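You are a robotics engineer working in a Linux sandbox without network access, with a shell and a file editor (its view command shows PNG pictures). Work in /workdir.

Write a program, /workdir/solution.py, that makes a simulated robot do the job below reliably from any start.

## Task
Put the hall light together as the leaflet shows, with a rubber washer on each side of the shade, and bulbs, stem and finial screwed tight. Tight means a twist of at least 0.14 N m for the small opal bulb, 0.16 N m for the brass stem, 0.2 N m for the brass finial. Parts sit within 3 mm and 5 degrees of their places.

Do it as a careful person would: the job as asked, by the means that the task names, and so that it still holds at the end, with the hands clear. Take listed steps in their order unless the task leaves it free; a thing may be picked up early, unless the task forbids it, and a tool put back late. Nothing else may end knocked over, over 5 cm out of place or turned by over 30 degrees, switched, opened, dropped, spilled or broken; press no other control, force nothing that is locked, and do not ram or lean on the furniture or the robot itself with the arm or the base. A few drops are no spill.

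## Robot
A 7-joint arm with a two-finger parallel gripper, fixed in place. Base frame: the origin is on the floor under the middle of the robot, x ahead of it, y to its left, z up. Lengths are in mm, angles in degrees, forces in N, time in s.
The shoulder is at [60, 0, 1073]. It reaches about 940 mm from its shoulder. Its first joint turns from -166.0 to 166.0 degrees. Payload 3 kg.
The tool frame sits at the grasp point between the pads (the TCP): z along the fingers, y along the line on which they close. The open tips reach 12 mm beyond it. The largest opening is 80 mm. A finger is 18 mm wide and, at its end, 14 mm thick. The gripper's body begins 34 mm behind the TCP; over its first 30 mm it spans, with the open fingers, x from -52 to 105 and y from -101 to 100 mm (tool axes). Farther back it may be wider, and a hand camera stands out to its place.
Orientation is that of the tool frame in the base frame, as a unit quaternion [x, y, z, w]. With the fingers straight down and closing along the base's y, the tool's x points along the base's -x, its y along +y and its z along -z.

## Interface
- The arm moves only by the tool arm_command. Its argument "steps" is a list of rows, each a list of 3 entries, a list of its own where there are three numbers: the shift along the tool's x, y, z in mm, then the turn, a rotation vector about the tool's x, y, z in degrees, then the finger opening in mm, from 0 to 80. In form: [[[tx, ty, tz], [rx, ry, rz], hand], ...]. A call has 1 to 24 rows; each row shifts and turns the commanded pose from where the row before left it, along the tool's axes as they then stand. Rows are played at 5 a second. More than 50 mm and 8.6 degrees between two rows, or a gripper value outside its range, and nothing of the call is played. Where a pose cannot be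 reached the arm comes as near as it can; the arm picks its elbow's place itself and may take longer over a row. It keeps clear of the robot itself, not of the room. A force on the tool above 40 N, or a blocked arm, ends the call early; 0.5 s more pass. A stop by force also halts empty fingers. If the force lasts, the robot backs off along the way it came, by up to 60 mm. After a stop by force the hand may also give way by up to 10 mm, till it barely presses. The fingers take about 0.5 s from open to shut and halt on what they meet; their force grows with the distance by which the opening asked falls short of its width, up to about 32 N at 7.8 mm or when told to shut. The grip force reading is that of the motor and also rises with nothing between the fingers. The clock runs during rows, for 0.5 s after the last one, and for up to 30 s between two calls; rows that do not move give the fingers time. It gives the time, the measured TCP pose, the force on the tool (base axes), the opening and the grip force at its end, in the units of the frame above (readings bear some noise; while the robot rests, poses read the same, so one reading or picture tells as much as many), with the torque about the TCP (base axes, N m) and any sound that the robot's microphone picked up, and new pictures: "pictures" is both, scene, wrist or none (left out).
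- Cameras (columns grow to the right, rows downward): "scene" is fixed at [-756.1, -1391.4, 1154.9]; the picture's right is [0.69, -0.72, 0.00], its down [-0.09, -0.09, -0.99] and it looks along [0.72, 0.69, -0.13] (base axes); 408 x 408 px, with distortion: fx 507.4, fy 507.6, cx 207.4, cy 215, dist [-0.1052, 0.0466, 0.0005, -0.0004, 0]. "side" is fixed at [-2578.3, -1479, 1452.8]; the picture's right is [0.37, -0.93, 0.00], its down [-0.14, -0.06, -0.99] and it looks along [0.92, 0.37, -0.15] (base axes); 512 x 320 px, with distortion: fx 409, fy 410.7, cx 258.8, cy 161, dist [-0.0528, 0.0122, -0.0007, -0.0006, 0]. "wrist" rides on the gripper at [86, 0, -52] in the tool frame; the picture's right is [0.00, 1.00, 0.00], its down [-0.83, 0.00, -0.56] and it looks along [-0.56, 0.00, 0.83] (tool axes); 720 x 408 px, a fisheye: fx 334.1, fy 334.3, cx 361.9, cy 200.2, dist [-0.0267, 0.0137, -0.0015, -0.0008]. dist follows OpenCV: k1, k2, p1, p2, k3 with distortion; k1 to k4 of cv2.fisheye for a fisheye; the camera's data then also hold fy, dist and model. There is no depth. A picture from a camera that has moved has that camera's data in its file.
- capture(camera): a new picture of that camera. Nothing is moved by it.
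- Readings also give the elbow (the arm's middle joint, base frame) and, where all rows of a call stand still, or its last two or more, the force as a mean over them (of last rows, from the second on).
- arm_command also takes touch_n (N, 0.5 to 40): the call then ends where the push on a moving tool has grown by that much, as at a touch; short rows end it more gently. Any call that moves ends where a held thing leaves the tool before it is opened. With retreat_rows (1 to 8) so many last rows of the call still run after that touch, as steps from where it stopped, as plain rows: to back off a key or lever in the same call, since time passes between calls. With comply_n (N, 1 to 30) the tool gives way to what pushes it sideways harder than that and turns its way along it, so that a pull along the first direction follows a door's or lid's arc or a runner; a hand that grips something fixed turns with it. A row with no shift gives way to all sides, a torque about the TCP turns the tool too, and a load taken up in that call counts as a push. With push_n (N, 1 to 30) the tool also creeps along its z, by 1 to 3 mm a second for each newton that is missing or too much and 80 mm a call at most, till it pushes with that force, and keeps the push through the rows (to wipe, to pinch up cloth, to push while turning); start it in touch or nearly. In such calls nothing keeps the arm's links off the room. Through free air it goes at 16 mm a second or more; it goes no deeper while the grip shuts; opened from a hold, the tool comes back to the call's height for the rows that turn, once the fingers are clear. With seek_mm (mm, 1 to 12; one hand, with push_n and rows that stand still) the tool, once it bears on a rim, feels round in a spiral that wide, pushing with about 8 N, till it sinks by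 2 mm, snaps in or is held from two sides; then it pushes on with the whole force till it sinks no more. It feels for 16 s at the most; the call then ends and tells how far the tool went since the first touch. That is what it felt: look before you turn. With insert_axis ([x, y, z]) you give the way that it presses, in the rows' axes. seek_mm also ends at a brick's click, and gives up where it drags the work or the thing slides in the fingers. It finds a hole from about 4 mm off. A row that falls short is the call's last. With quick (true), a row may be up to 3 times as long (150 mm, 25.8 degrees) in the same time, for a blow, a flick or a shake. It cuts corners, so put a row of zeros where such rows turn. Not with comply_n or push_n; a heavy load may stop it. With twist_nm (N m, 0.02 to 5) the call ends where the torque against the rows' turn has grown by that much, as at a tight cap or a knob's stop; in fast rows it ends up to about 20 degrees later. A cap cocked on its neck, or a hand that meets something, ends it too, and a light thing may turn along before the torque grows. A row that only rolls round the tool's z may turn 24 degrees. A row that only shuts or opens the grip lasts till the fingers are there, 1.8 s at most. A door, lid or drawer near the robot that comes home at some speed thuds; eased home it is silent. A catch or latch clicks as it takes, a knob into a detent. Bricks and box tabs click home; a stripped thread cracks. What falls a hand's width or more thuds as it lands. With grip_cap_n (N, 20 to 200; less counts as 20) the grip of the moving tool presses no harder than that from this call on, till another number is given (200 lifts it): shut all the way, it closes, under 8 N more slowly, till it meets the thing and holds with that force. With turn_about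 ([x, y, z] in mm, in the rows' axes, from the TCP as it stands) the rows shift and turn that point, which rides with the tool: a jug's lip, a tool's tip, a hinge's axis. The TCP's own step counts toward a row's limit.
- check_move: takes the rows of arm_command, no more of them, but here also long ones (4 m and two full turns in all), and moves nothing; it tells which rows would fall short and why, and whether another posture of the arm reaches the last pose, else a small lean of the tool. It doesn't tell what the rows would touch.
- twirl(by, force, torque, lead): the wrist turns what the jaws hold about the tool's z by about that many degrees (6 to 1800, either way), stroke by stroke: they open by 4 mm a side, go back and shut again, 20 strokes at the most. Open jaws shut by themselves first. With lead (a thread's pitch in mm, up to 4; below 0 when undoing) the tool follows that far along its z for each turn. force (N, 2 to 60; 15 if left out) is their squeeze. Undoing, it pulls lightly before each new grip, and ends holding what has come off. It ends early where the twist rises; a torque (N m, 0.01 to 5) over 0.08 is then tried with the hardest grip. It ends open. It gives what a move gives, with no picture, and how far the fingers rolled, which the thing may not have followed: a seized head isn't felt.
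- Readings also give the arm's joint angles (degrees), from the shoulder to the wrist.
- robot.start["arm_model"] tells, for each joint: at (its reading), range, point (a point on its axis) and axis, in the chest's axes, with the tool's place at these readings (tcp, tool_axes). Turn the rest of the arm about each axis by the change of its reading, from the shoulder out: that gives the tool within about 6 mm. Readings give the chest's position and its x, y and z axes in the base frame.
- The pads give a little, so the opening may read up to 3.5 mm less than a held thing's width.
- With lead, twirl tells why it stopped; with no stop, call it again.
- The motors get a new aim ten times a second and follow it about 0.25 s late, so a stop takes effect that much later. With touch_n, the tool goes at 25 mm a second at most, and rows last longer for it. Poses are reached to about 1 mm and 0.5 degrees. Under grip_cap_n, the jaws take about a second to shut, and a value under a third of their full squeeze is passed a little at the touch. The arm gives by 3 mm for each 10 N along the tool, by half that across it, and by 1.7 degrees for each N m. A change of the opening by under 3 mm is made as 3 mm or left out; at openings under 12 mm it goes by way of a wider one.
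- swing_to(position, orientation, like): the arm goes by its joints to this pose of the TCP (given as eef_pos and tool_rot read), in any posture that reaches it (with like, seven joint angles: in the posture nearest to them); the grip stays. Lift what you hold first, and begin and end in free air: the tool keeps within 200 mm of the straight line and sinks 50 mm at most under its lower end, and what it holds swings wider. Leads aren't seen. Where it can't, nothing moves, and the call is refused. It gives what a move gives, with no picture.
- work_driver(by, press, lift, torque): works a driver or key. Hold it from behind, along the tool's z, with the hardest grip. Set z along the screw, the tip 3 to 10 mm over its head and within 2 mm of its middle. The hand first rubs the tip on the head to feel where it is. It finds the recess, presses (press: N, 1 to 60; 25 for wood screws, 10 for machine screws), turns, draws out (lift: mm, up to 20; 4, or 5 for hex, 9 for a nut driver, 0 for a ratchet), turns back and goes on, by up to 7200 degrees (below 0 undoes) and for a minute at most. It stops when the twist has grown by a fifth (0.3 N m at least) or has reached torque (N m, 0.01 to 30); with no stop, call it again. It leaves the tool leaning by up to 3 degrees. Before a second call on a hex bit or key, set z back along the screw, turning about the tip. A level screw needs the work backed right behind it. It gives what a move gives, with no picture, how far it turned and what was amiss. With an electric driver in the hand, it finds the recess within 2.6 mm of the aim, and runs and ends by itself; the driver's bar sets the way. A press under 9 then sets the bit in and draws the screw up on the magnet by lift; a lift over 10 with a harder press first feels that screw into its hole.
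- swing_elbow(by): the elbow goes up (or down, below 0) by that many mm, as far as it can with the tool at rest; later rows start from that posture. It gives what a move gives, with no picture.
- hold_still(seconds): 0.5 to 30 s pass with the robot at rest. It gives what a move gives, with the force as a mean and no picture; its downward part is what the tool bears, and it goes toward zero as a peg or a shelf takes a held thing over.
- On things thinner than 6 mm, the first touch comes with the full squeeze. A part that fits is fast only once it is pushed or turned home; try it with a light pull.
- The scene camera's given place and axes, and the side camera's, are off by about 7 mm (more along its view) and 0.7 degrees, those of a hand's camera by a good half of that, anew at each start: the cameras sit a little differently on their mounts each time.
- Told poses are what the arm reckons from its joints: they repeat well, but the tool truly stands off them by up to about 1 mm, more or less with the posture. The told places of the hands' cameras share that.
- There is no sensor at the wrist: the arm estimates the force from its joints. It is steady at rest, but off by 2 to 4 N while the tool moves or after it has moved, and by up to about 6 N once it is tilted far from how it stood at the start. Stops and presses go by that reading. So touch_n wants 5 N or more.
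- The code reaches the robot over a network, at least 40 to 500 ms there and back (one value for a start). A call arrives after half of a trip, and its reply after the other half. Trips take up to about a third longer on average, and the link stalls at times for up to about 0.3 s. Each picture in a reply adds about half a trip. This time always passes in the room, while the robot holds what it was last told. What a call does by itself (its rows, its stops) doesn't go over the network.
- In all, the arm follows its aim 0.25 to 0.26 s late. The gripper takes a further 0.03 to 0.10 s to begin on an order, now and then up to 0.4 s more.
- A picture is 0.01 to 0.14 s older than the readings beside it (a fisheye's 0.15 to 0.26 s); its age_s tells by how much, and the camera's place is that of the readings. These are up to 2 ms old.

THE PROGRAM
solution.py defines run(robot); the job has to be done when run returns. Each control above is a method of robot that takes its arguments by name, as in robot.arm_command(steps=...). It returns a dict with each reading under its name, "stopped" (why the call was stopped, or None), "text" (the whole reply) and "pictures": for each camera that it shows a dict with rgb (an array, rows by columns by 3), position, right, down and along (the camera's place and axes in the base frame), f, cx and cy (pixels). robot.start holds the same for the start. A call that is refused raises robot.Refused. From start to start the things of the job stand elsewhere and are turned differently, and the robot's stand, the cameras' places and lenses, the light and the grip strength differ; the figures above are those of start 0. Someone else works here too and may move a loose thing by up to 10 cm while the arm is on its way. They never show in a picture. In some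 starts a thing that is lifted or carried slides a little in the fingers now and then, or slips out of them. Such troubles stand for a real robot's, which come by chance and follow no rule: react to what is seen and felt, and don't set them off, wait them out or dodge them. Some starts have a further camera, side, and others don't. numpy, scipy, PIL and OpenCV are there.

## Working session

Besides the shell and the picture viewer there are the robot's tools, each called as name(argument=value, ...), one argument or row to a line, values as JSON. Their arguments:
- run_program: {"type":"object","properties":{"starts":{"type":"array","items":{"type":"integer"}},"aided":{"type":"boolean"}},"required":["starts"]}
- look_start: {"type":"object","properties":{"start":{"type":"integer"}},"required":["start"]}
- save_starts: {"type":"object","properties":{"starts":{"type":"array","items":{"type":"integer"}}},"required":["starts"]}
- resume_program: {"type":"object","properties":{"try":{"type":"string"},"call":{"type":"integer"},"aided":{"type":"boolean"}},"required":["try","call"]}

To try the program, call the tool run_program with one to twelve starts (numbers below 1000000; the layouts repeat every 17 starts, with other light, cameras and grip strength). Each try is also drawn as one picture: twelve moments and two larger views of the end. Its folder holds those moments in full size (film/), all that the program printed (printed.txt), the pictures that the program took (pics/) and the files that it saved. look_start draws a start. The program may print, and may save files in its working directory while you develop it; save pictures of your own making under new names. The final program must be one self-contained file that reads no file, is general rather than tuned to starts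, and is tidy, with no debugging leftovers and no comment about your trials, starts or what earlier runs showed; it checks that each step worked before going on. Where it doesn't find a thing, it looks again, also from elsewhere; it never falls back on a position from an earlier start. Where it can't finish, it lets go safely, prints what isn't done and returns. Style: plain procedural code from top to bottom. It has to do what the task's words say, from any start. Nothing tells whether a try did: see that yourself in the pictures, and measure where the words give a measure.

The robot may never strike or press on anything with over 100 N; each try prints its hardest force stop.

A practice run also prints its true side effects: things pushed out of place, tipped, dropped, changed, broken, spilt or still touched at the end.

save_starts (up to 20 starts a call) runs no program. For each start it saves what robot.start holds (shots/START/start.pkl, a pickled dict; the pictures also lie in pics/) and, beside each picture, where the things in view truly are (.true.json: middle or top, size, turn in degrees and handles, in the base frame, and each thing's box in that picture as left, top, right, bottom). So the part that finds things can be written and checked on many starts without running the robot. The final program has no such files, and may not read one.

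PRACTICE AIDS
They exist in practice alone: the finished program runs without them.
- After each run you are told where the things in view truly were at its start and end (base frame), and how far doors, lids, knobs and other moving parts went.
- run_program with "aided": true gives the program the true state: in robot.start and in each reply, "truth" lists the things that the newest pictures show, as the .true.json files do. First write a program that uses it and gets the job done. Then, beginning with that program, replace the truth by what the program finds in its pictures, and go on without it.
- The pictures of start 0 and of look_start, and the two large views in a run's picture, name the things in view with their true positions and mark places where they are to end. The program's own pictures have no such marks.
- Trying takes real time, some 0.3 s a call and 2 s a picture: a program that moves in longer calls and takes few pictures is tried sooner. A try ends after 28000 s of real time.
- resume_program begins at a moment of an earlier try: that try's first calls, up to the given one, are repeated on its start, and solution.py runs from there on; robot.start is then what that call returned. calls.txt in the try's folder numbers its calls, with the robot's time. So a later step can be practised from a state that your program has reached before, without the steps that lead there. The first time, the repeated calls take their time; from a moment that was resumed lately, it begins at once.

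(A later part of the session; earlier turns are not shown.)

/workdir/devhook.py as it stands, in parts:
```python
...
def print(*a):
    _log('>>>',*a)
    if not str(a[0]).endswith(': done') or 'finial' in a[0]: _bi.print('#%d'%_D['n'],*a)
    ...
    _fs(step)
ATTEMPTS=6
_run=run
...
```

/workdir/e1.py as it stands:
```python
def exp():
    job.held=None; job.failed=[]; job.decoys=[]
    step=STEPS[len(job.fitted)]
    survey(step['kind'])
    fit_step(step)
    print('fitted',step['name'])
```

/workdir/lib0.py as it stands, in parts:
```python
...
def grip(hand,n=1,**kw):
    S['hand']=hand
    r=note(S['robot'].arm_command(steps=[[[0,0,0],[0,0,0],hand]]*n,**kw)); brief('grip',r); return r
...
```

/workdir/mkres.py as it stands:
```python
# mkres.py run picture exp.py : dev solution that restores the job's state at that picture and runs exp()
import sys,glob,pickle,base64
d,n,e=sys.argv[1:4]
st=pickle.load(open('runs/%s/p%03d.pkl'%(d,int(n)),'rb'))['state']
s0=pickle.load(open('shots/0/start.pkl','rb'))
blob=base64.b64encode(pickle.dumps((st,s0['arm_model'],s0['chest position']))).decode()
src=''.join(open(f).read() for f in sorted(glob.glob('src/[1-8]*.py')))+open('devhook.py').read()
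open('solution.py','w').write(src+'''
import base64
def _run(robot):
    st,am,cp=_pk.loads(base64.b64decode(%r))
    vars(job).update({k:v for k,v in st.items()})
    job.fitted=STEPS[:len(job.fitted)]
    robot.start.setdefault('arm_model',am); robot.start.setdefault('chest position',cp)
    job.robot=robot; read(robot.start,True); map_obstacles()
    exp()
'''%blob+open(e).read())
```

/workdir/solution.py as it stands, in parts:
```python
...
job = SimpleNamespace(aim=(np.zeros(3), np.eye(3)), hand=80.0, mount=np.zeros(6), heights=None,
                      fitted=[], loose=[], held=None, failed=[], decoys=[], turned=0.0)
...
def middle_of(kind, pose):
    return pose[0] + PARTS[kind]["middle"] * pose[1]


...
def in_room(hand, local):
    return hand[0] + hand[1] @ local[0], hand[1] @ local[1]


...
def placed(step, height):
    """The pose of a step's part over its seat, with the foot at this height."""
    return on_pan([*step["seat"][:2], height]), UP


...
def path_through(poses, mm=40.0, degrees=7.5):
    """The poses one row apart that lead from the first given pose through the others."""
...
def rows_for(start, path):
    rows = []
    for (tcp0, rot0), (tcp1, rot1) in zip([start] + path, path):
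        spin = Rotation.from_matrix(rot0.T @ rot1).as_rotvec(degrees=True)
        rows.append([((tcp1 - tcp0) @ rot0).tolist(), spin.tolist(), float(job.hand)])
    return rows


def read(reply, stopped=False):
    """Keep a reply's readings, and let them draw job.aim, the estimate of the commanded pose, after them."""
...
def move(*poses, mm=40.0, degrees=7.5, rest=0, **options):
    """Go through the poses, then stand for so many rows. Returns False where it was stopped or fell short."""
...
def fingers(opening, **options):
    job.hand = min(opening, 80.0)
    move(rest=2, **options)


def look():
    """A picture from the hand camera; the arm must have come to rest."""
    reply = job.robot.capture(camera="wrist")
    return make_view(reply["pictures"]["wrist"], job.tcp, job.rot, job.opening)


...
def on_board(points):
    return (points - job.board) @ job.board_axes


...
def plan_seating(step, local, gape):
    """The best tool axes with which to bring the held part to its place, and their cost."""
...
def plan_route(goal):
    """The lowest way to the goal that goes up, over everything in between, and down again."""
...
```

resume_program(
  try="034_start404",
  call=226,
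)

```text
start 404: the program ran to its end; ended at 875 s after 41 calls; force stops 0; side effects: none; picture: runs/035_start404/film.png
truly, at the start (base frame, mm): rubber shade washer middle [610.0, 460.0, 762.0], turned -90.0 degrees; stepped glass shade middle [661.0, -76.0, 811.0], turned 29.0 degrees; rubber shade washer middle [610.0, 530.0, 762.0], turned -90.0 degrees; brass trim disc middle [710.0, 545.0, 765.0], turned -90.0 degrees; small opal bulb middle [446.0, 381.0, 770.0], turned -163.0 degrees; small opal bulb middle [533.0, 603.0, 772.0], turned 153.0 degrees; brass stem middle [688.0, 477.0, 764.0], turned -81.0 degrees; brass finial middle [499.0, 514.0, 768.0], turned -128.0 degrees
truly, at the end (base frame, mm): stepped glass shade middle [641.0, 268.0, 819.0], turned 22.0 degrees; brass trim disc middle [640.0, 269.0, 887.0], turned 68.0 degrees; brass stem middle [640.0, 269.0, 833.0], turned -85.0 degrees; brass finial middle [499.0, 514.0, 768.0], turned -128.0 degrees; hall light pan middle [640.0, 269.0, 769.0], turned -90.0 degrees; hall light board middle [610.0, 270.0, 763.0], turned -90.0 degrees; hall light leaflet middle [928.0, 354.0, 873.0], turned -86.0 degrees
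#41 fitted trim disc
```

```bash
cd /workdir && grep -B1 -A1 "plan_grasp\|pick local" runs/035_start404/log.txt | grep -v "^--" | cut -c1-170; python3 mkres.py 034_start403 89 e1.py
```

```text
    find_parts disc [745.  501.2 757. ] t2
    plan_grasp [746.3 501.5 767.7] tilt 20 grip (3.5, 55) fits False
#15 812s arm_c 10 h 55.0 [747.0, 501.6, 812.7] tilt 20 F [-1.5, -0.4, -0.9] op 55.1 J [39, 72, -3, 46, -10, 44, 34] 
#18 818s arm_c 2 h 0.0 [746.3, 500.8, 768.5] tilt 20 F [0.3, 1.0, -0.1] op 42.6 J [39, 80, -3, 39, -9, 44, 34] 
    pick local mid [ 5.8  0.  12. ] ax [-19.8   0.  -53.8] disc [745.1 500.6 757.2] t0
#19 828s arm_c 24 h 0.0 [576.0, 600.8, 812.0] tilt 10 F [1.5, 0.8, -1.6] op 42.6 J [40, 66, 20, 55, -32, 60, -96] 
    find_parts disc [583.1 596.8 757.4] t0
    plan_grasp [582.2 596.8 765.2] tilt 5 grip (3.5, 55) fits True
#28 848s arm_c 9 h 55.0 [582.1, 596.8, 810.0] tilt 5 F [-0.1, 0.9, 0.8] op 55.1 J [49, 65, 1, 56, -6, 57, 52] 
#31 854s arm_c 2 h 0.0 [581.3, 597.1, 765.0] tilt 5 F [-0.2, 1.0, 0.3] op 40.3 J [49, 70, 1, 52, -6, 55, 52] 
    pick local mid [-0.8  0.   9.9] ax [ -4.8  -0.  -57.1] disc [582.9 597.1 757.2] t0
#32 858s arm_c 16 h 0.0 [638.1, 267.2, 934.2] tilt 5 F [0.3, 0.2, -1.7] op 39.6 J [24, 22, 1, 111, -4, 43, 28] 
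```

resume_program(
  try="034_start403",
  call=89,
)

```text
start 403: the program ran to its end; ended at 483 s after 46 calls; force stops 0; side effects: none; picture: runs/036_start403/film.png
truly, at the start (base frame, mm): rubber shade washer middle [510.0, 410.0, 762.0], turned -90.0 degrees; stepped glass shade middle [552.0, -93.0, 811.0], turned -29.0 degrees; rubber shade washer middle [510.0, 480.0, 762.0], turned -90.0 degrees; brass trim disc middle [610.0, 495.0, 765.0], turned -90.0 degrees; small opal bulb middle [376.0, 204.0, 772.0], turned 80.0 degrees; small opal bulb middle [567.0, 682.0, 760.0], turned 59.0 degrees; brass stem middle [357.0, 317.0, 761.0], turned 143.0 degrees; brass finial middle [406.0, 563.0, 768.0], turned -46.0 degrees; hall light pan middle [540.0, 220.0, 769.0], turned -90.0 degrees; hall light board middle [510.0, 220.0, 763.0], turned -90.0 degrees
truly, at the end (base frame, mm): rubber shade washer middle [510.0, 410.0, 762.0], turned -90.0 degrees; stepped glass shade middle [552.0, -93.0, 811.0], turned -29.0 degrees; rubber shade washer middle [510.0, 480.0, 762.0], turned -90.0 degrees; brass trim disc middle [610.0, 495.0, 765.0], turned -90.0 degrees; small opal bulb middle [540.0, 265.0, 804.0], turned 94.0 degrees; small opal bulb middle [540.0, 175.0, 804.0], turned -98.0 degrees; brass stem middle [358.0, 319.0, 761.0], turned 98.0 degrees; brass finial middle [406.0, 563.0, 768.0], turned -46.0 degrees; hall light pan middle [540.0, 220.0, 769.0], turned -90.0 degrees; hall light board middle [510.0, 220.0, 763.0], turned -90.0 degrees; hall light leaflet middle [841.0, 189.0, 873.0], turned -100.0 degrees
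#46 fitted right bulb
```

```bash
cd /workdir && cat bs.sh; cat > sabotage.py <<'E'


# ---- practice only: drop parts on the way on purpose
_S=dict(rng=None,todo=None)
_seat=seat
def seat(step):
    if _S['rng'] is None:
        _S['rng']=np.random.default_rng(int(job.robot.start['pictures']['wrist']['rgb'].astype(np.int64).sum())+SEED)
        _S['todo']=list(PLANS[_S['rng'].integers(len(PLANS))])
    k=len(job.fitted)
    if k in _S['todo']:
        _S['todo'].remove(k); g=_S['rng']; held=job.held
        rot,_=plan_seating(step,held.local,held.grip['gape'])
        path=path_through([job.aim,*plan_route((placed(step,step['looks'][0])[0]-rot@held.local[0],rot))])
        n=int(np.clip(2+g.uniform(0,1)*(min(len(path),20)-4),2,len(path)-2))
        rows=rows_for(job.aim,path[:n+2])
        for r in rows[n:]: r[2]=min(job.opening+16,80)
        job.aim=path[n+1]; job.hand=rows[-1][2]
        read(job.robot.arm_command(steps=rows))
        print('SABOTAGE drop',held.kind,'row',n,'of',len(path),on_board(middle_of(held.kind,in_room(path[n],held.local))).round())
        move(rest=4); fingers(0); look()
        raise RuntimeError('dropped')
    return _seat(step)
E
sed -i 's/^ATTEMPTS=6/ATTEMPTS=5/' devhook.py; sh bs.sh 1 "[(0,2,6,6,7),(1,2,6,7,7),(1,2,6,6,7)]"; grep -c SABOT solution.py
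```

```text
cd /workdir; (cat src/[1-8]*.py devhook.py; echo "SEED=$1; PLANS=$2"; cat sabotage.py) > solution.py; python3 -m py_compile solution.py
1
```

run_program(
  starts=[420,421,422,423,424,425,426,427,428,429],
  aided=true,
)

```text
start 420: the program ran to its end; ended at 1277 s after 418 calls; force stops 0; side effects: none; picture: runs/037_start420/film.png
truly, at the start (base frame, mm): rubber shade washer middle [510.0, 410.0, 762.0], turned -90.0 degrees; stepped glass shade middle [552.0, -93.0, 811.0], turned -29.0 degrees; rubber shade washer middle [510.0, 480.0, 762.0], turned -90.0 degrees; brass trim disc middle [610.0, 495.0, 765.0], turned -90.0 degrees; small opal bulb middle [376.0, 205.0, 772.0], turned 80.0 degrees; small opal bulb middle [567.0, 682.0, 760.0], turned 59.0 degrees; brass stem middle [357.0, 318.0, 761.0], turned 143.0 degrees; brass finial middle [406.0, 563.0, 768.0], turned -46.0 degrees; hall light board middle [510.0, 220.0, 763.0], turned -90.0 degrees; hall light pan middle [540.0, 220.0, 769.0], turned -90.0 degrees
truly, at the end (base frame, mm): stepped glass shade middle [540.0, 220.0, 819.0], turned -29.0 degrees; brass trim disc middle [540.0, 220.0, 887.0], turned -37.0 degrees; small opal bulb middle [540.0, 265.0, 804.0], turned 103.0 degrees; small opal bulb middle [540.0, 175.0, 804.0], turned 134.0 degrees; brass stem middle [540.0, 220.0, 833.0], turned -168.0 degrees; brass finial middle [540.0, 220.0, 909.0], turned 153.0 degrees; hall light pan middle [540.0, 220.0, 769.0], turned -90.0 degrees; hall light board middle [510.0, 220.0, 763.0], turned -90.0 degrees; hall light leaflet middle [841.0, 189.0, 873.0], turned -100.0 degrees
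#76 SABOTAGE drop bulb row 3 of 18 [-54. 362. 169.]
#79 right bulb: dropped
#131 SABOTAGE drop stem row 11 of 24 [-86.  46. 150.]
#134 stem: dropped
#249 SABOTAGE drop disc row 2 of 23 [ 70. 275. 125.]
#252 trim disc: dropped
#277 SABOTAGE drop disc row 4 of 23 [ 66. 260. 164.]
#280 trim disc: dropped
#345 SABOTAGE drop finial row 6 of 15 [-93. 240. 152.]
#348 finial: dropped
#417 finial: done

start 421: the program ran to its end; ended at 1324 s after 427 calls; force stops 0; side effects: none; picture: runs/037_start421/film.png
truly, at the start (base frame, mm): rubber shade washer middle [610.0, 460.0, 762.0], turned -90.0 degrees; stepped glass shade middle [661.0, -76.0, 811.0], turned 29.0 degrees; rubber shade washer middle [610.0, 530.0, 762.0], turned -90.0 degrees; brass trim disc middle [710.0, 545.0, 765.0], turned -90.0 degrees; small opal bulb middle [446.0, 381.0, 770.0], turned -163.0 degrees; small opal bulb middle [533.0, 603.0, 772.0], turned 153.0 degrees; brass stem middle [688.0, 477.0, 764.0], turned -81.0 degrees; brass finial middle [499.0, 514.0, 768.0], turned -128.0 degrees
truly, at the end (base frame, mm): stepped glass shade middle [642.0, 270.0, 819.0], turned 29.0 degrees; brass trim disc middle [641.0, 270.0, 887.0], turned 76.0 degrees; small opal bulb middle [641.0, 225.0, 804.0], turned 125.0 degrees; small opal bulb middle [641.0, 315.0, 804.0], turned -92.0 degrees; brass finial middle [641.0, 270.0, 909.0], turned 147.0 degrees; hall light pan middle [641.0, 270.0, 769.0], turned -90.0 degrees; hall light board middle [610.0, 270.0, 763.0], turned -90.0 degrees; hall light leaflet middle [928.0, 354.0, 873.0], turned -86.0 degrees
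#63 SABOTAGE drop bulb row 9 of 22 [-108.   37.   98.]
#66 right bulb: dropped
#130 SABOTAGE drop stem row 6 of 21 [-124.  330.  228.]
#133 stem: dropped
#192 lower washer: the washer has tipped in the fingers
#274 SABOTAGE drop disc row 4 of 14 [ 70. 275. 183.]
#277 trim disc: dropped
#302 SABOTAGE drop disc row 5 of 14 [ 62. 241. 183.]
#305 trim disc: dropped
#364 SABOTAGE drop finial row 9 of 15 [-56.  98. 162.]
#367 finial: dropped
#426 finial: done

start 422: the program ran to its end; ended at 1319 s after 457 calls; force stops 0; side effects: none; picture: runs/037_start422/film.png
truly, at the start (base frame, mm): rubber shade washer middle [651.0, -71.0, 762.0], turned -135.0 degrees; stepped glass shade middle [301.0, -450.0, 811.0], turned 81.0 degrees; rubber shade washer middle [700.0, -21.0, 762.0], turned -135.0 degrees; brass trim disc middle [781.0, -81.0, 765.0], turned -135.0 degrees; small opal bulb middle [500.0, -4.0, 772.0], turned -31.0 degrees; small opal bulb middle [640.0, 60.0, 792.0], turned -135.0 degrees; brass stem middle [459.0, -36.0, 758.0], turned 67.0 degrees; brass finial middle [819.0, 81.0, 768.0], turned -37.0 degrees
truly, at the end (base frame, mm): rubber shade washer middle [536.0, -228.0, 872.0], turned -116.0 degrees; stepped glass shade middle [536.0, -229.0, 819.0], turned 78.0 degrees; rubber shade washer middle [536.0, -228.0, 880.0], turned -115.0 degrees; brass trim disc middle [537.0, -228.0, 887.0], turned 113.0 degrees; small opal bulb middle [504.0, -259.0, 804.0], turned -109.0 degrees; small opal bulb middle [569.0, -196.0, 804.0], turned -134.0 degrees; brass stem middle [536.0, -228.0, 833.0], turned -25.0 degrees; brass finial middle [536.0, -228.0, 909.0], turned -176.0 degrees; hall light pan middle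 [536.0, -228.0, 769.0], turned -135.0 degrees; hall light board middle [516.0, -205.0, 763.0], turned -135.0 degrees; hall light leaflet middle [777.0, -414.0, 873.0], turned -130.0 degrees
truly, parts that move: white move-in carton left wall turns from 90 (shut) to 0 (open) degrees: 2 at the start, 2 to 2 on the way, 2 at the end; white move-in carton front top flap turns from 90 (shut) to 0 (open) degrees: 0 at the start, 0 to 0 on the way, 0 at the end; white move-in carton left top flap turns from 90 (shut) to 0 (open) degrees: 0 at the start, 0 to 0 on the way, 0 at the end
#83 SABOTAGE drop bulb row 2 of 18 [-199.  137.  118.]
#86 right bulb: dropped
#156 SABOTAGE drop stem row 15 of 19 [ -9.  53. 227.]
#159 stem: dropped
#282 SABOTAGE drop disc row 5 of 15 [ 56. 220. 165.]
#285 trim disc: dropped
#329 SABOTAGE drop finial row 10 of 15 [ -4. 112. 161.]
#332 finial: dropped
#358 SABOTAGE drop finial row 11 of 21 [-11. 116. 182.]
#361 finial: dropped
#386 finial: the arm was stopped on its way (stopped in row 4: the held thing left the tool; the commanded pose is now the measured one)
#456 finial: done

start 423: the program ran to its end; ended at 1324 s after 407 calls; force stops 0; side effects: none; picture: runs/037_start423/film.png
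truly, at the start (base frame, mm): rubber shade washer middle [510.0, 510.0, 762.0], turned -90.0 degrees; stepped glass shade middle [517.0, -21.0, 811.0], turned -22.0 degrees; rubber shade washer middle [510.0, 580.0, 762.0], turned -90.0 degrees; brass trim disc middle [610.0, 595.0, 765.0], turned -90.0 degrees; small opal bulb middle [379.0, 384.0, 772.0], turned -51.0 degrees; small opal bulb middle [489.0, 749.0, 768.0], turned 126.0 degrees; brass stem middle [336.0, 504.0, 756.0], turned -143.0 degrees; brass finial middle [420.0, 708.0, 768.0], turned 33.0 degrees; hall light board middle [510.0, 320.0, 763.0], turned -90.0 degrees
truly, at the end (base frame, mm): stepped glass shade middle [540.0, 321.0, 819.0], turned -22.0 degrees; brass trim disc middle [540.0, 320.0, 887.0], turned 112.0 degrees; small opal bulb middle [540.0, 275.0, 804.0], turned -58.0 degrees; brass finial middle [540.0, 320.0, 909.0], turned 23.0 degrees; hall light pan middle [540.0, 320.0, 769.0], turned -91.0 degrees; hall light board middle [510.0, 320.0, 763.0], turned -90.0 degrees; hall light leaflet middle [820.0, 295.0, 873.0], turned -91.0 degrees
#38 SABOTAGE drop bulb row 6 of 22 [-43. 319.  80.]
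#41 left bulb: dropped
#122 SABOTAGE drop stem row 8 of 20 [-169.  156.  201.]
#125 stem: dropped
#235 SABOTAGE drop disc row 7 of 14 [ 44. 172. 184.]
#238 trim disc: dropped
#277 SABOTAGE drop disc row 9 of 14 [-19. 110. 162.]
#280 trim disc: dropped
#337 SABOTAGE drop finial row 7 of 15 [-65. 212. 146.]
#340 finial: dropped
#406 finial: done

start 424: the program ran to its end; ended at 834 s after 303 calls; force stops 0; side effects: none; picture: runs/037_start424/film.png
truly, at the start (base frame, mm): rubber shade washer middle [510.0, 460.0, 762.0], turned -90.0 degrees; stepped glass shade middle [572.0, -40.0, 811.0], turned 86.0 degrees; rubber shade washer middle [510.0, 530.0, 762.0], turned -90.0 degrees; brass trim disc middle [610.0, 545.0, 765.0], turned -90.0 degrees; small opal bulb middle [363.0, 380.0, 772.0], turned -66.0 degrees; small opal bulb middle [404.0, 635.0, 772.0], turned 178.0 degrees; brass stem middle [439.0, 452.0, 764.0], turned -55.0 degrees; brass finial middle [506.0, 714.0, 756.0], turned -23.0 degrees; hall light board middle [510.0, 270.0, 763.0], turned -90.0 degrees; hall light pan middle [540.0, 270.0, 769.0], turned -90.0 degrees
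truly, at the end (base frame, mm): rubber shade washer middle [510.0, 460.0, 762.0], turned -90.0 degrees; stepped glass shade middle [572.0, -40.0, 811.0], turned 85.0 degrees; rubber shade washer middle [510.0, 530.0, 762.0], turned -90.0 degrees; brass trim disc middle [610.0, 545.0, 765.0], turned -90.0 degrees; small opal bulb middle [164.0, 91.0, 66.0], turned 78.0 degrees; small opal bulb middle [541.0, 316.0, 804.0], turned -11.0 degrees; brass stem middle [435.0, 455.0, 764.0], turned 173.0 degrees; brass finial middle [506.0, 714.0, 756.0], turned -23.0 degrees; orange crew t-shirt middle [841.0, -211.0, 786.0], its own corners (two of the hem, then the upper outer ends) [[884.0, -113.0, 742.0], [865.0, -145.0, 741.0], [801.0, -115.0, 771.0], [815.0, -116.0, 744.0]], the middle of its top edge [820.0, -270.0, 819.0], 12% lying open; hall light leaflet middle [820.0, 278.0, 873.0], turned -86.0 degrees
#36 SABOTAGE drop bulb row 15 of 24 [-41. 148.  95.]
#39 left bulb: dropped
#104 right bulb: the arm was stopped on its way (stopped in row 12: the held thing left the tool; the commanded pose is now the measured one)
#144 right bulb: the bulb is nowhere to be seen
#190 right bulb: the bulb is nowhere to be seen
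#240 right bulb: the bulb is nowhere to be seen
#300 right bulb: the bulb is nowhere to be seen
#300 Stopped: the right bulb could not be fitted. Not done: right bulb, stem, lower washer, shade, upper washer, trim disc, finial.

start 425: the program ran to its end; ended at 632 s after 236 calls; force stops 0; side effects: none; picture: runs/037_start425/film.png
truly, at the start (base frame, mm): rubber shade washer middle [686.0, -35.0, 762.0], turned -135.0 degrees; stepped glass shade middle [331.0, -424.0, 811.0], turned -15.0 degrees; rubber shade washer middle [735.0, 14.0, 762.0], turned -135.0 degrees; brass trim disc middle [817.0, -46.0, 765.0], turned -135.0 degrees; small opal bulb middle [522.0, 9.0, 772.0], turned 58.0 degrees; small opal bulb middle [715.0, 139.0, 771.0], turned 104.0 degrees; brass stem middle [755.0, -138.0, 764.0], turned -71.0 degrees; brass finial middle [622.0, 74.0, 768.0], turned 98.0 degrees; hall light pan middle [573.0, -191.0, 769.0], turned -135.0 degrees; hall light board middle [552.0, -170.0, 763.0], turned -135.0 degrees
truly, at the end (base frame, mm): rubber shade washer middle [686.0, -35.0, 762.0], turned -135.0 degrees; stepped glass shade middle [331.0, -424.0, 811.0], turned -15.0 degrees; rubber shade washer middle [735.0, 13.0, 762.0], turned -137.0 degrees; brass trim disc middle [817.0, -46.0, 765.0], turned -135.0 degrees; small opal bulb middle [605.0, -158.0, 804.0], turned 54.0 degrees; small opal bulb middle [542.0, -222.0, 804.0], turned 29.0 degrees; brass stem middle [703.0, -247.0, 758.0], turned 4.0 degrees; brass finial middle [622.0, 74.0, 768.0], turned 98.0 degrees; hall light leaflet middle [784.0, -367.0, 873.0], turned -136.0 degrees; hall light pan middle [573.0, -190.0, 769.0], turned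 -135.0 degrees; hall light board middle [552.0, -170.0, 763.0], turned -135.0 degrees
#61 SABOTAGE drop bulb row 5 of 47 [-114.  327.  169.]
#64 right bulb: dropped
#140 SABOTAGE drop stem row 15 of 22 [ 15.  34. 169.]
#143 stem: dropped
#164 stem: there is no way to grip the stem where it is
#187 stem: there is no way to grip the stem where it is
#210 stem: there is no way to grip the stem where it is
#233 stem: there is no way to grip the stem where it is
#233 Stopped: the stem could not be fitted. Not done: stem, lower washer, shade, upper washer, trim disc, finial.

start 426: the program ran to its end; ended at 1262 s after 396 calls; force stops 0; side effects: none; picture: runs/037_start426/film.png
truly, at the start (base frame, mm): rubber shade washer middle [560.0, 410.0, 762.0], turned -90.0 degrees; stepped glass shade middle [511.0, -47.0, 811.0], turned 150.0 degrees; rubber shade washer middle [560.0, 480.0, 762.0], turned -90.0 degrees; brass trim disc middle [660.0, 495.0, 765.0], turned -90.0 degrees; small opal bulb middle [404.0, 322.0, 771.0], turned -175.0 degrees; small opal bulb middle [510.0, 622.0, 772.0], turned -58.0 degrees; brass stem middle [400.0, 385.0, 758.0], turned 162.0 degrees; brass finial middle [662.0, 596.0, 768.0], turned -161.0 degrees; hall light pan middle [590.0, 220.0, 769.0], turned -90.0 degrees; hall light board middle [560.0, 220.0, 763.0], turned -90.0 degrees; hall light leaflet middle [881.0, 141.0, 873.0], turned -90.0 degrees
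truly, at the end (base frame, mm): stepped glass shade middle [589.0, 218.0, 819.0], turned 150.0 degrees; brass trim disc middle [589.0, 218.0, 887.0], turned 112.0 degrees; small opal bulb middle [589.0, 263.0, 804.0], turned -91.0 degrees; small opal bulb middle [589.0, 173.0, 804.0], turned -1.0 degrees; brass finial middle [589.0, 218.0, 909.0], turned -169.0 degrees; hall light pan middle [589.0, 218.0, 769.0], turned -90.0 degrees; hall light board middle [560.0, 220.0, 763.0], turned -90.0 degrees; hall light leaflet middle [881.0, 141.0, 873.0], turned -90.0 degrees
#61 SABOTAGE drop bulb row 5 of 50 [-72. 399. 165.]
#64 right bulb: dropped
#118 SABOTAGE drop stem row 4 of 18 [-175.  141.   75.]
#121 stem: dropped
#148 stem: the arm was stopped on its way (stopped in row 4: the held thing left the tool; the commanded pose is now the measured one)
#256 SABOTAGE drop disc row 7 of 24 [ 55. 217. 165.]
#259 trim disc: dropped
#305 SABOTAGE drop finial row 4 of 33 [ 70. 362. 161.]
#308 finial: dropped
#336 SABOTAGE drop finial row 14 of 33 [ 43. 228. 166.]
#339 finial: dropped
#395 finial: done

start 427: the program ran to its end; ended at 1025 s after 357 calls; force stops 0; side effects: none; picture: runs/037_start427/film.png
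truly, at the start (base frame, mm): rubber shade washer middle [660.0, 460.0, 762.0], turned -90.0 degrees; stepped glass shade middle [665.0, -48.0, 811.0], turned -147.0 degrees; rubber shade washer middle [660.0, 530.0, 762.0], turned -90.0 degrees; brass trim disc middle [760.0, 545.0, 765.0], turned -90.0 degrees; small opal bulb middle [510.0, 439.0, 772.0], turned -69.0 degrees; small opal bulb middle [635.0, 676.0, 772.0], turned -14.0 degrees; brass stem middle [590.0, 457.0, 764.0], turned -14.0 degrees; brass finial middle [566.0, 602.0, 768.0], turned 104.0 degrees
truly, at the end (base frame, mm): stepped glass shade middle [689.0, 270.0, 819.0], turned -147.0 degrees; rubber shade washer middle [690.0, 269.0, 880.0], turned 50.0 degrees; brass trim disc middle [718.0, 401.0, 757.0], turned 135.0 degrees; small opal bulb middle [689.0, 315.0, 804.0], turned -80.0 degrees; brass stem middle [689.0, 270.0, 833.0], turned -55.0 degrees; brass finial middle [566.0, 602.0, 768.0], turned 104.0 degrees; hall light pan middle [689.0, 270.0, 769.0], turned -90.0 degrees; hall light board middle [660.0, 270.0, 763.0], turned -90.0 degrees; hall light leaflet middle [999.0, 267.0, 873.0], turned -93.0 degrees
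#72 SABOTAGE drop bulb row 11 of 16 [-34.  -2. 129.]
#75 right bulb: dropped
#146 SABOTAGE drop stem row 3 of 16 [-90. 187. 134.]
#149 stem: dropped
#260 SABOTAGE drop disc row 11 of 22 [ 37. 146. 167.]
#263 trim disc: dropped
#289 SABOTAGE drop disc row 17 of 35 [ 20.  83. 166.]
#292 trim disc: dropped
#312 trim disc: there is no way to grip the disc where it is
#334 trim disc: there is no way to grip the disc where it is
#354 trim disc: there is no way to grip the disc where it is
#354 Stopped: the trim disc could not be fitted. Not done: trim disc, finial.

start 428: the program ran to its end; ended at 847 s after 292 calls; force stops 0; side effects: hl bulb0 on the floor; picture: runs/037_start428/film.png
truly, at the start (base frame, mm): rubber shade washer middle [560.0, 410.0, 762.0], turned -90.0 degrees; stepped glass shade middle [521.0, -87.0, 811.0], turned -155.0 degrees; rubber shade washer middle [560.0, 480.0, 762.0], turned -90.0 degrees; brass trim disc middle [660.0, 495.0, 765.0], turned -90.0 degrees; small opal bulb middle [383.0, 406.0, 769.0], turned -150.0 degrees; small opal bulb middle [513.0, 582.0, 772.0], turned 43.0 degrees; brass stem middle [644.0, 372.0, 764.0], turned -88.0 degrees; brass finial middle [536.0, 675.0, 751.0], turned -170.0 degrees
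truly, at the end (base frame, mm): rubber shade washer middle [560.0, 410.0, 762.0], turned -90.0 degrees; stepped glass shade middle [521.0, -87.0, 811.0], turned -155.0 degrees; rubber shade washer middle [560.0, 480.0, 762.0], turned -90.0 degrees; brass trim disc middle [660.0, 495.0, 765.0], turned -90.0 degrees; small opal bulb middle [333.0, 560.0, 19.0], turned 32.0 degrees; small opal bulb middle [590.0, 265.0, 804.0], turned -67.0 degrees; brass stem middle [644.0, 372.0, 764.0], turned -88.0 degrees; brass finial middle [536.0, 675.0, 751.0], turned -170.0 degrees
#63 SABOTAGE drop bulb row 2 of 32 [-192.  190.  118.]
#66 right bulb: dropped
#130 right bulb: the bulb is nowhere to be seen
#179 right bulb: the bulb is nowhere to be seen
#228 right bulb: the bulb is nowhere to be seen
#289 right bulb: the bulb is nowhere to be seen
#289 Stopped: the right bulb could not be fitted. Not done: right bulb, stem, lower washer, shade, upper washer, trim disc, finial.

start 429: the program ran to its end; ended at 810 s after 286 calls; force stops 0; side effects: hl bulb0 on the floor; picture: runs/037_start429/film.png
truly, at the start (base frame, mm): rubber shade washer middle [510.0, 410.0, 762.0], turned -90.0 degrees; stepped glass shade middle [518.0, -67.0, 811.0], turned -56.0 degrees; rubber shade washer middle [510.0, 480.0, 762.0], turned -90.0 degrees; brass trim disc middle [610.0, 495.0, 765.0], turned -90.0 degrees; small opal bulb middle [370.0, 340.0, 772.0], turned 113.0 degrees; small opal bulb middle [478.0, 578.0, 772.0], turned 87.0 degrees; brass stem middle [441.0, 384.0, 764.0], turned 165.0 degrees; brass finial middle [564.0, 551.0, 768.0], turned -109.0 degrees
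truly, at the end (base frame, mm): rubber shade washer middle [510.0, 410.0, 762.0], turned -90.0 degrees; stepped glass shade middle [518.0, -67.0, 811.0], turned -56.0 degrees; rubber shade washer middle [510.0, 480.0, 762.0], turned -90.0 degrees; brass trim disc middle [610.0, 495.0, 765.0], turned -90.0 degrees; small opal bulb middle [-314.0, 125.0, 20.0], turned 8.0 degrees; small opal bulb middle [540.0, 266.0, 804.0], turned 52.0 degrees; brass stem middle [441.0, 384.0, 764.0], turned 165.0 degrees; brass finial middle [564.0, 551.0, 768.0], turned -109.0 degrees; hall light leaflet middle [828.0, 205.0, 873.0], turned -86.0 degrees; hall light pan middle [540.0, 221.0, 769.0], turned -90.0 degrees; hall light board middle [510.0, 220.0, 763.0], turned -90.0 degrees
truly, parts that move: white move-in carton left bottom flap turns from 90 (shut) to 0 (open) degrees: 0 at the start, 0 to 0 on the way, 0 at the end; white move-in carton left wall turns from 90 (shut) to 0 (open) degrees: 2 at the start, 2 to 2 on the way, 2 at the end; white move-in carton front top flap turns from 90 (shut) to 0 (open) degrees: 0 at the start, 0 to 0 on the way, 0 at the end; white move-in carton left top flap turns from 90 (shut) to 0 (open) degrees: 0 at the start, 0 to 0 on the way, 0 at the end
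#65 SABOTAGE drop bulb row 10 of 24 [-107.   46.  150.]
#68 right bulb: dropped
#107 right bulb: the bulb is nowhere to be seen
#171 right bulb: the bulb is nowhere to be seen
#219 right bulb: the bulb is nowhere to be seen
#283 right bulb: the bulb is nowhere to be seen
#283 Stopped: the right bulb could not be fitted. Not done: right bulb, stem, lower washer, shade, upper washer, trim disc, finial.
```

```bash
cd /workdir && ls && wc -l src/*.py && cat b.sh bs.sh
```

```text
__pycache__
b.sh
bs.sh
cal4.npy
cov.pkl
dev.py
devhook.py
e1.py
ed.py
fit0.py
fit1.py
found.pkl
geo.py
held.pkl
kin.py
last.sh
lg.sh
lib0.py
m.py
mkres.py
mont.py
pics
runs
sabotage.py
shots
solution.py
solution_dev.bak
src
src_old1
src_old2
src_old3
src_old4
src_old5
start0
sv.sh
t1.py
t10.py
t11.py
t12.py
t13.py
t14.py
t15.py
t16.py
t17.py
t18.py
t19.py
t2.py
t20.py
t21.py
t22.py
t23.py
t24.py
t25.py
t26.py
t27.py
t28.py
t29.py
t3.py
t30.py
t31.py
t32.py
t33.py
t34.py
t35.py
t36.py
t37.py
t38.py
t39.py
t4.py
t40.py
t41.py
t42.py
t43.py
t44.py
t45.py
t46.py
t47.py
t48.py
t49.py
t5.py
t50.py
t51.py
t52.py
t53.py
t54.py
t6.py
t7.py
t8.py
t9.py
truth.py
v
x.py
  196 src/10_base.py
  200 src/20_vision.py
  139 src/30_arm.py
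  196 src/40_pan.py
  168 src/50_parts.py
  210 src/60_plan.py
  372 src/70_work.py
 1481 total
cd /workdir; cat src/[1-8]*.py devhook.py > solution.py; python3 -m py_compile solution.py
cd /workdir; (cat src/[1-8]*.py devhook.py; echo "SEED=$1; PLANS=$2"; cat sabotage.py) > solution.py; python3 -m py_compile solution.py
```

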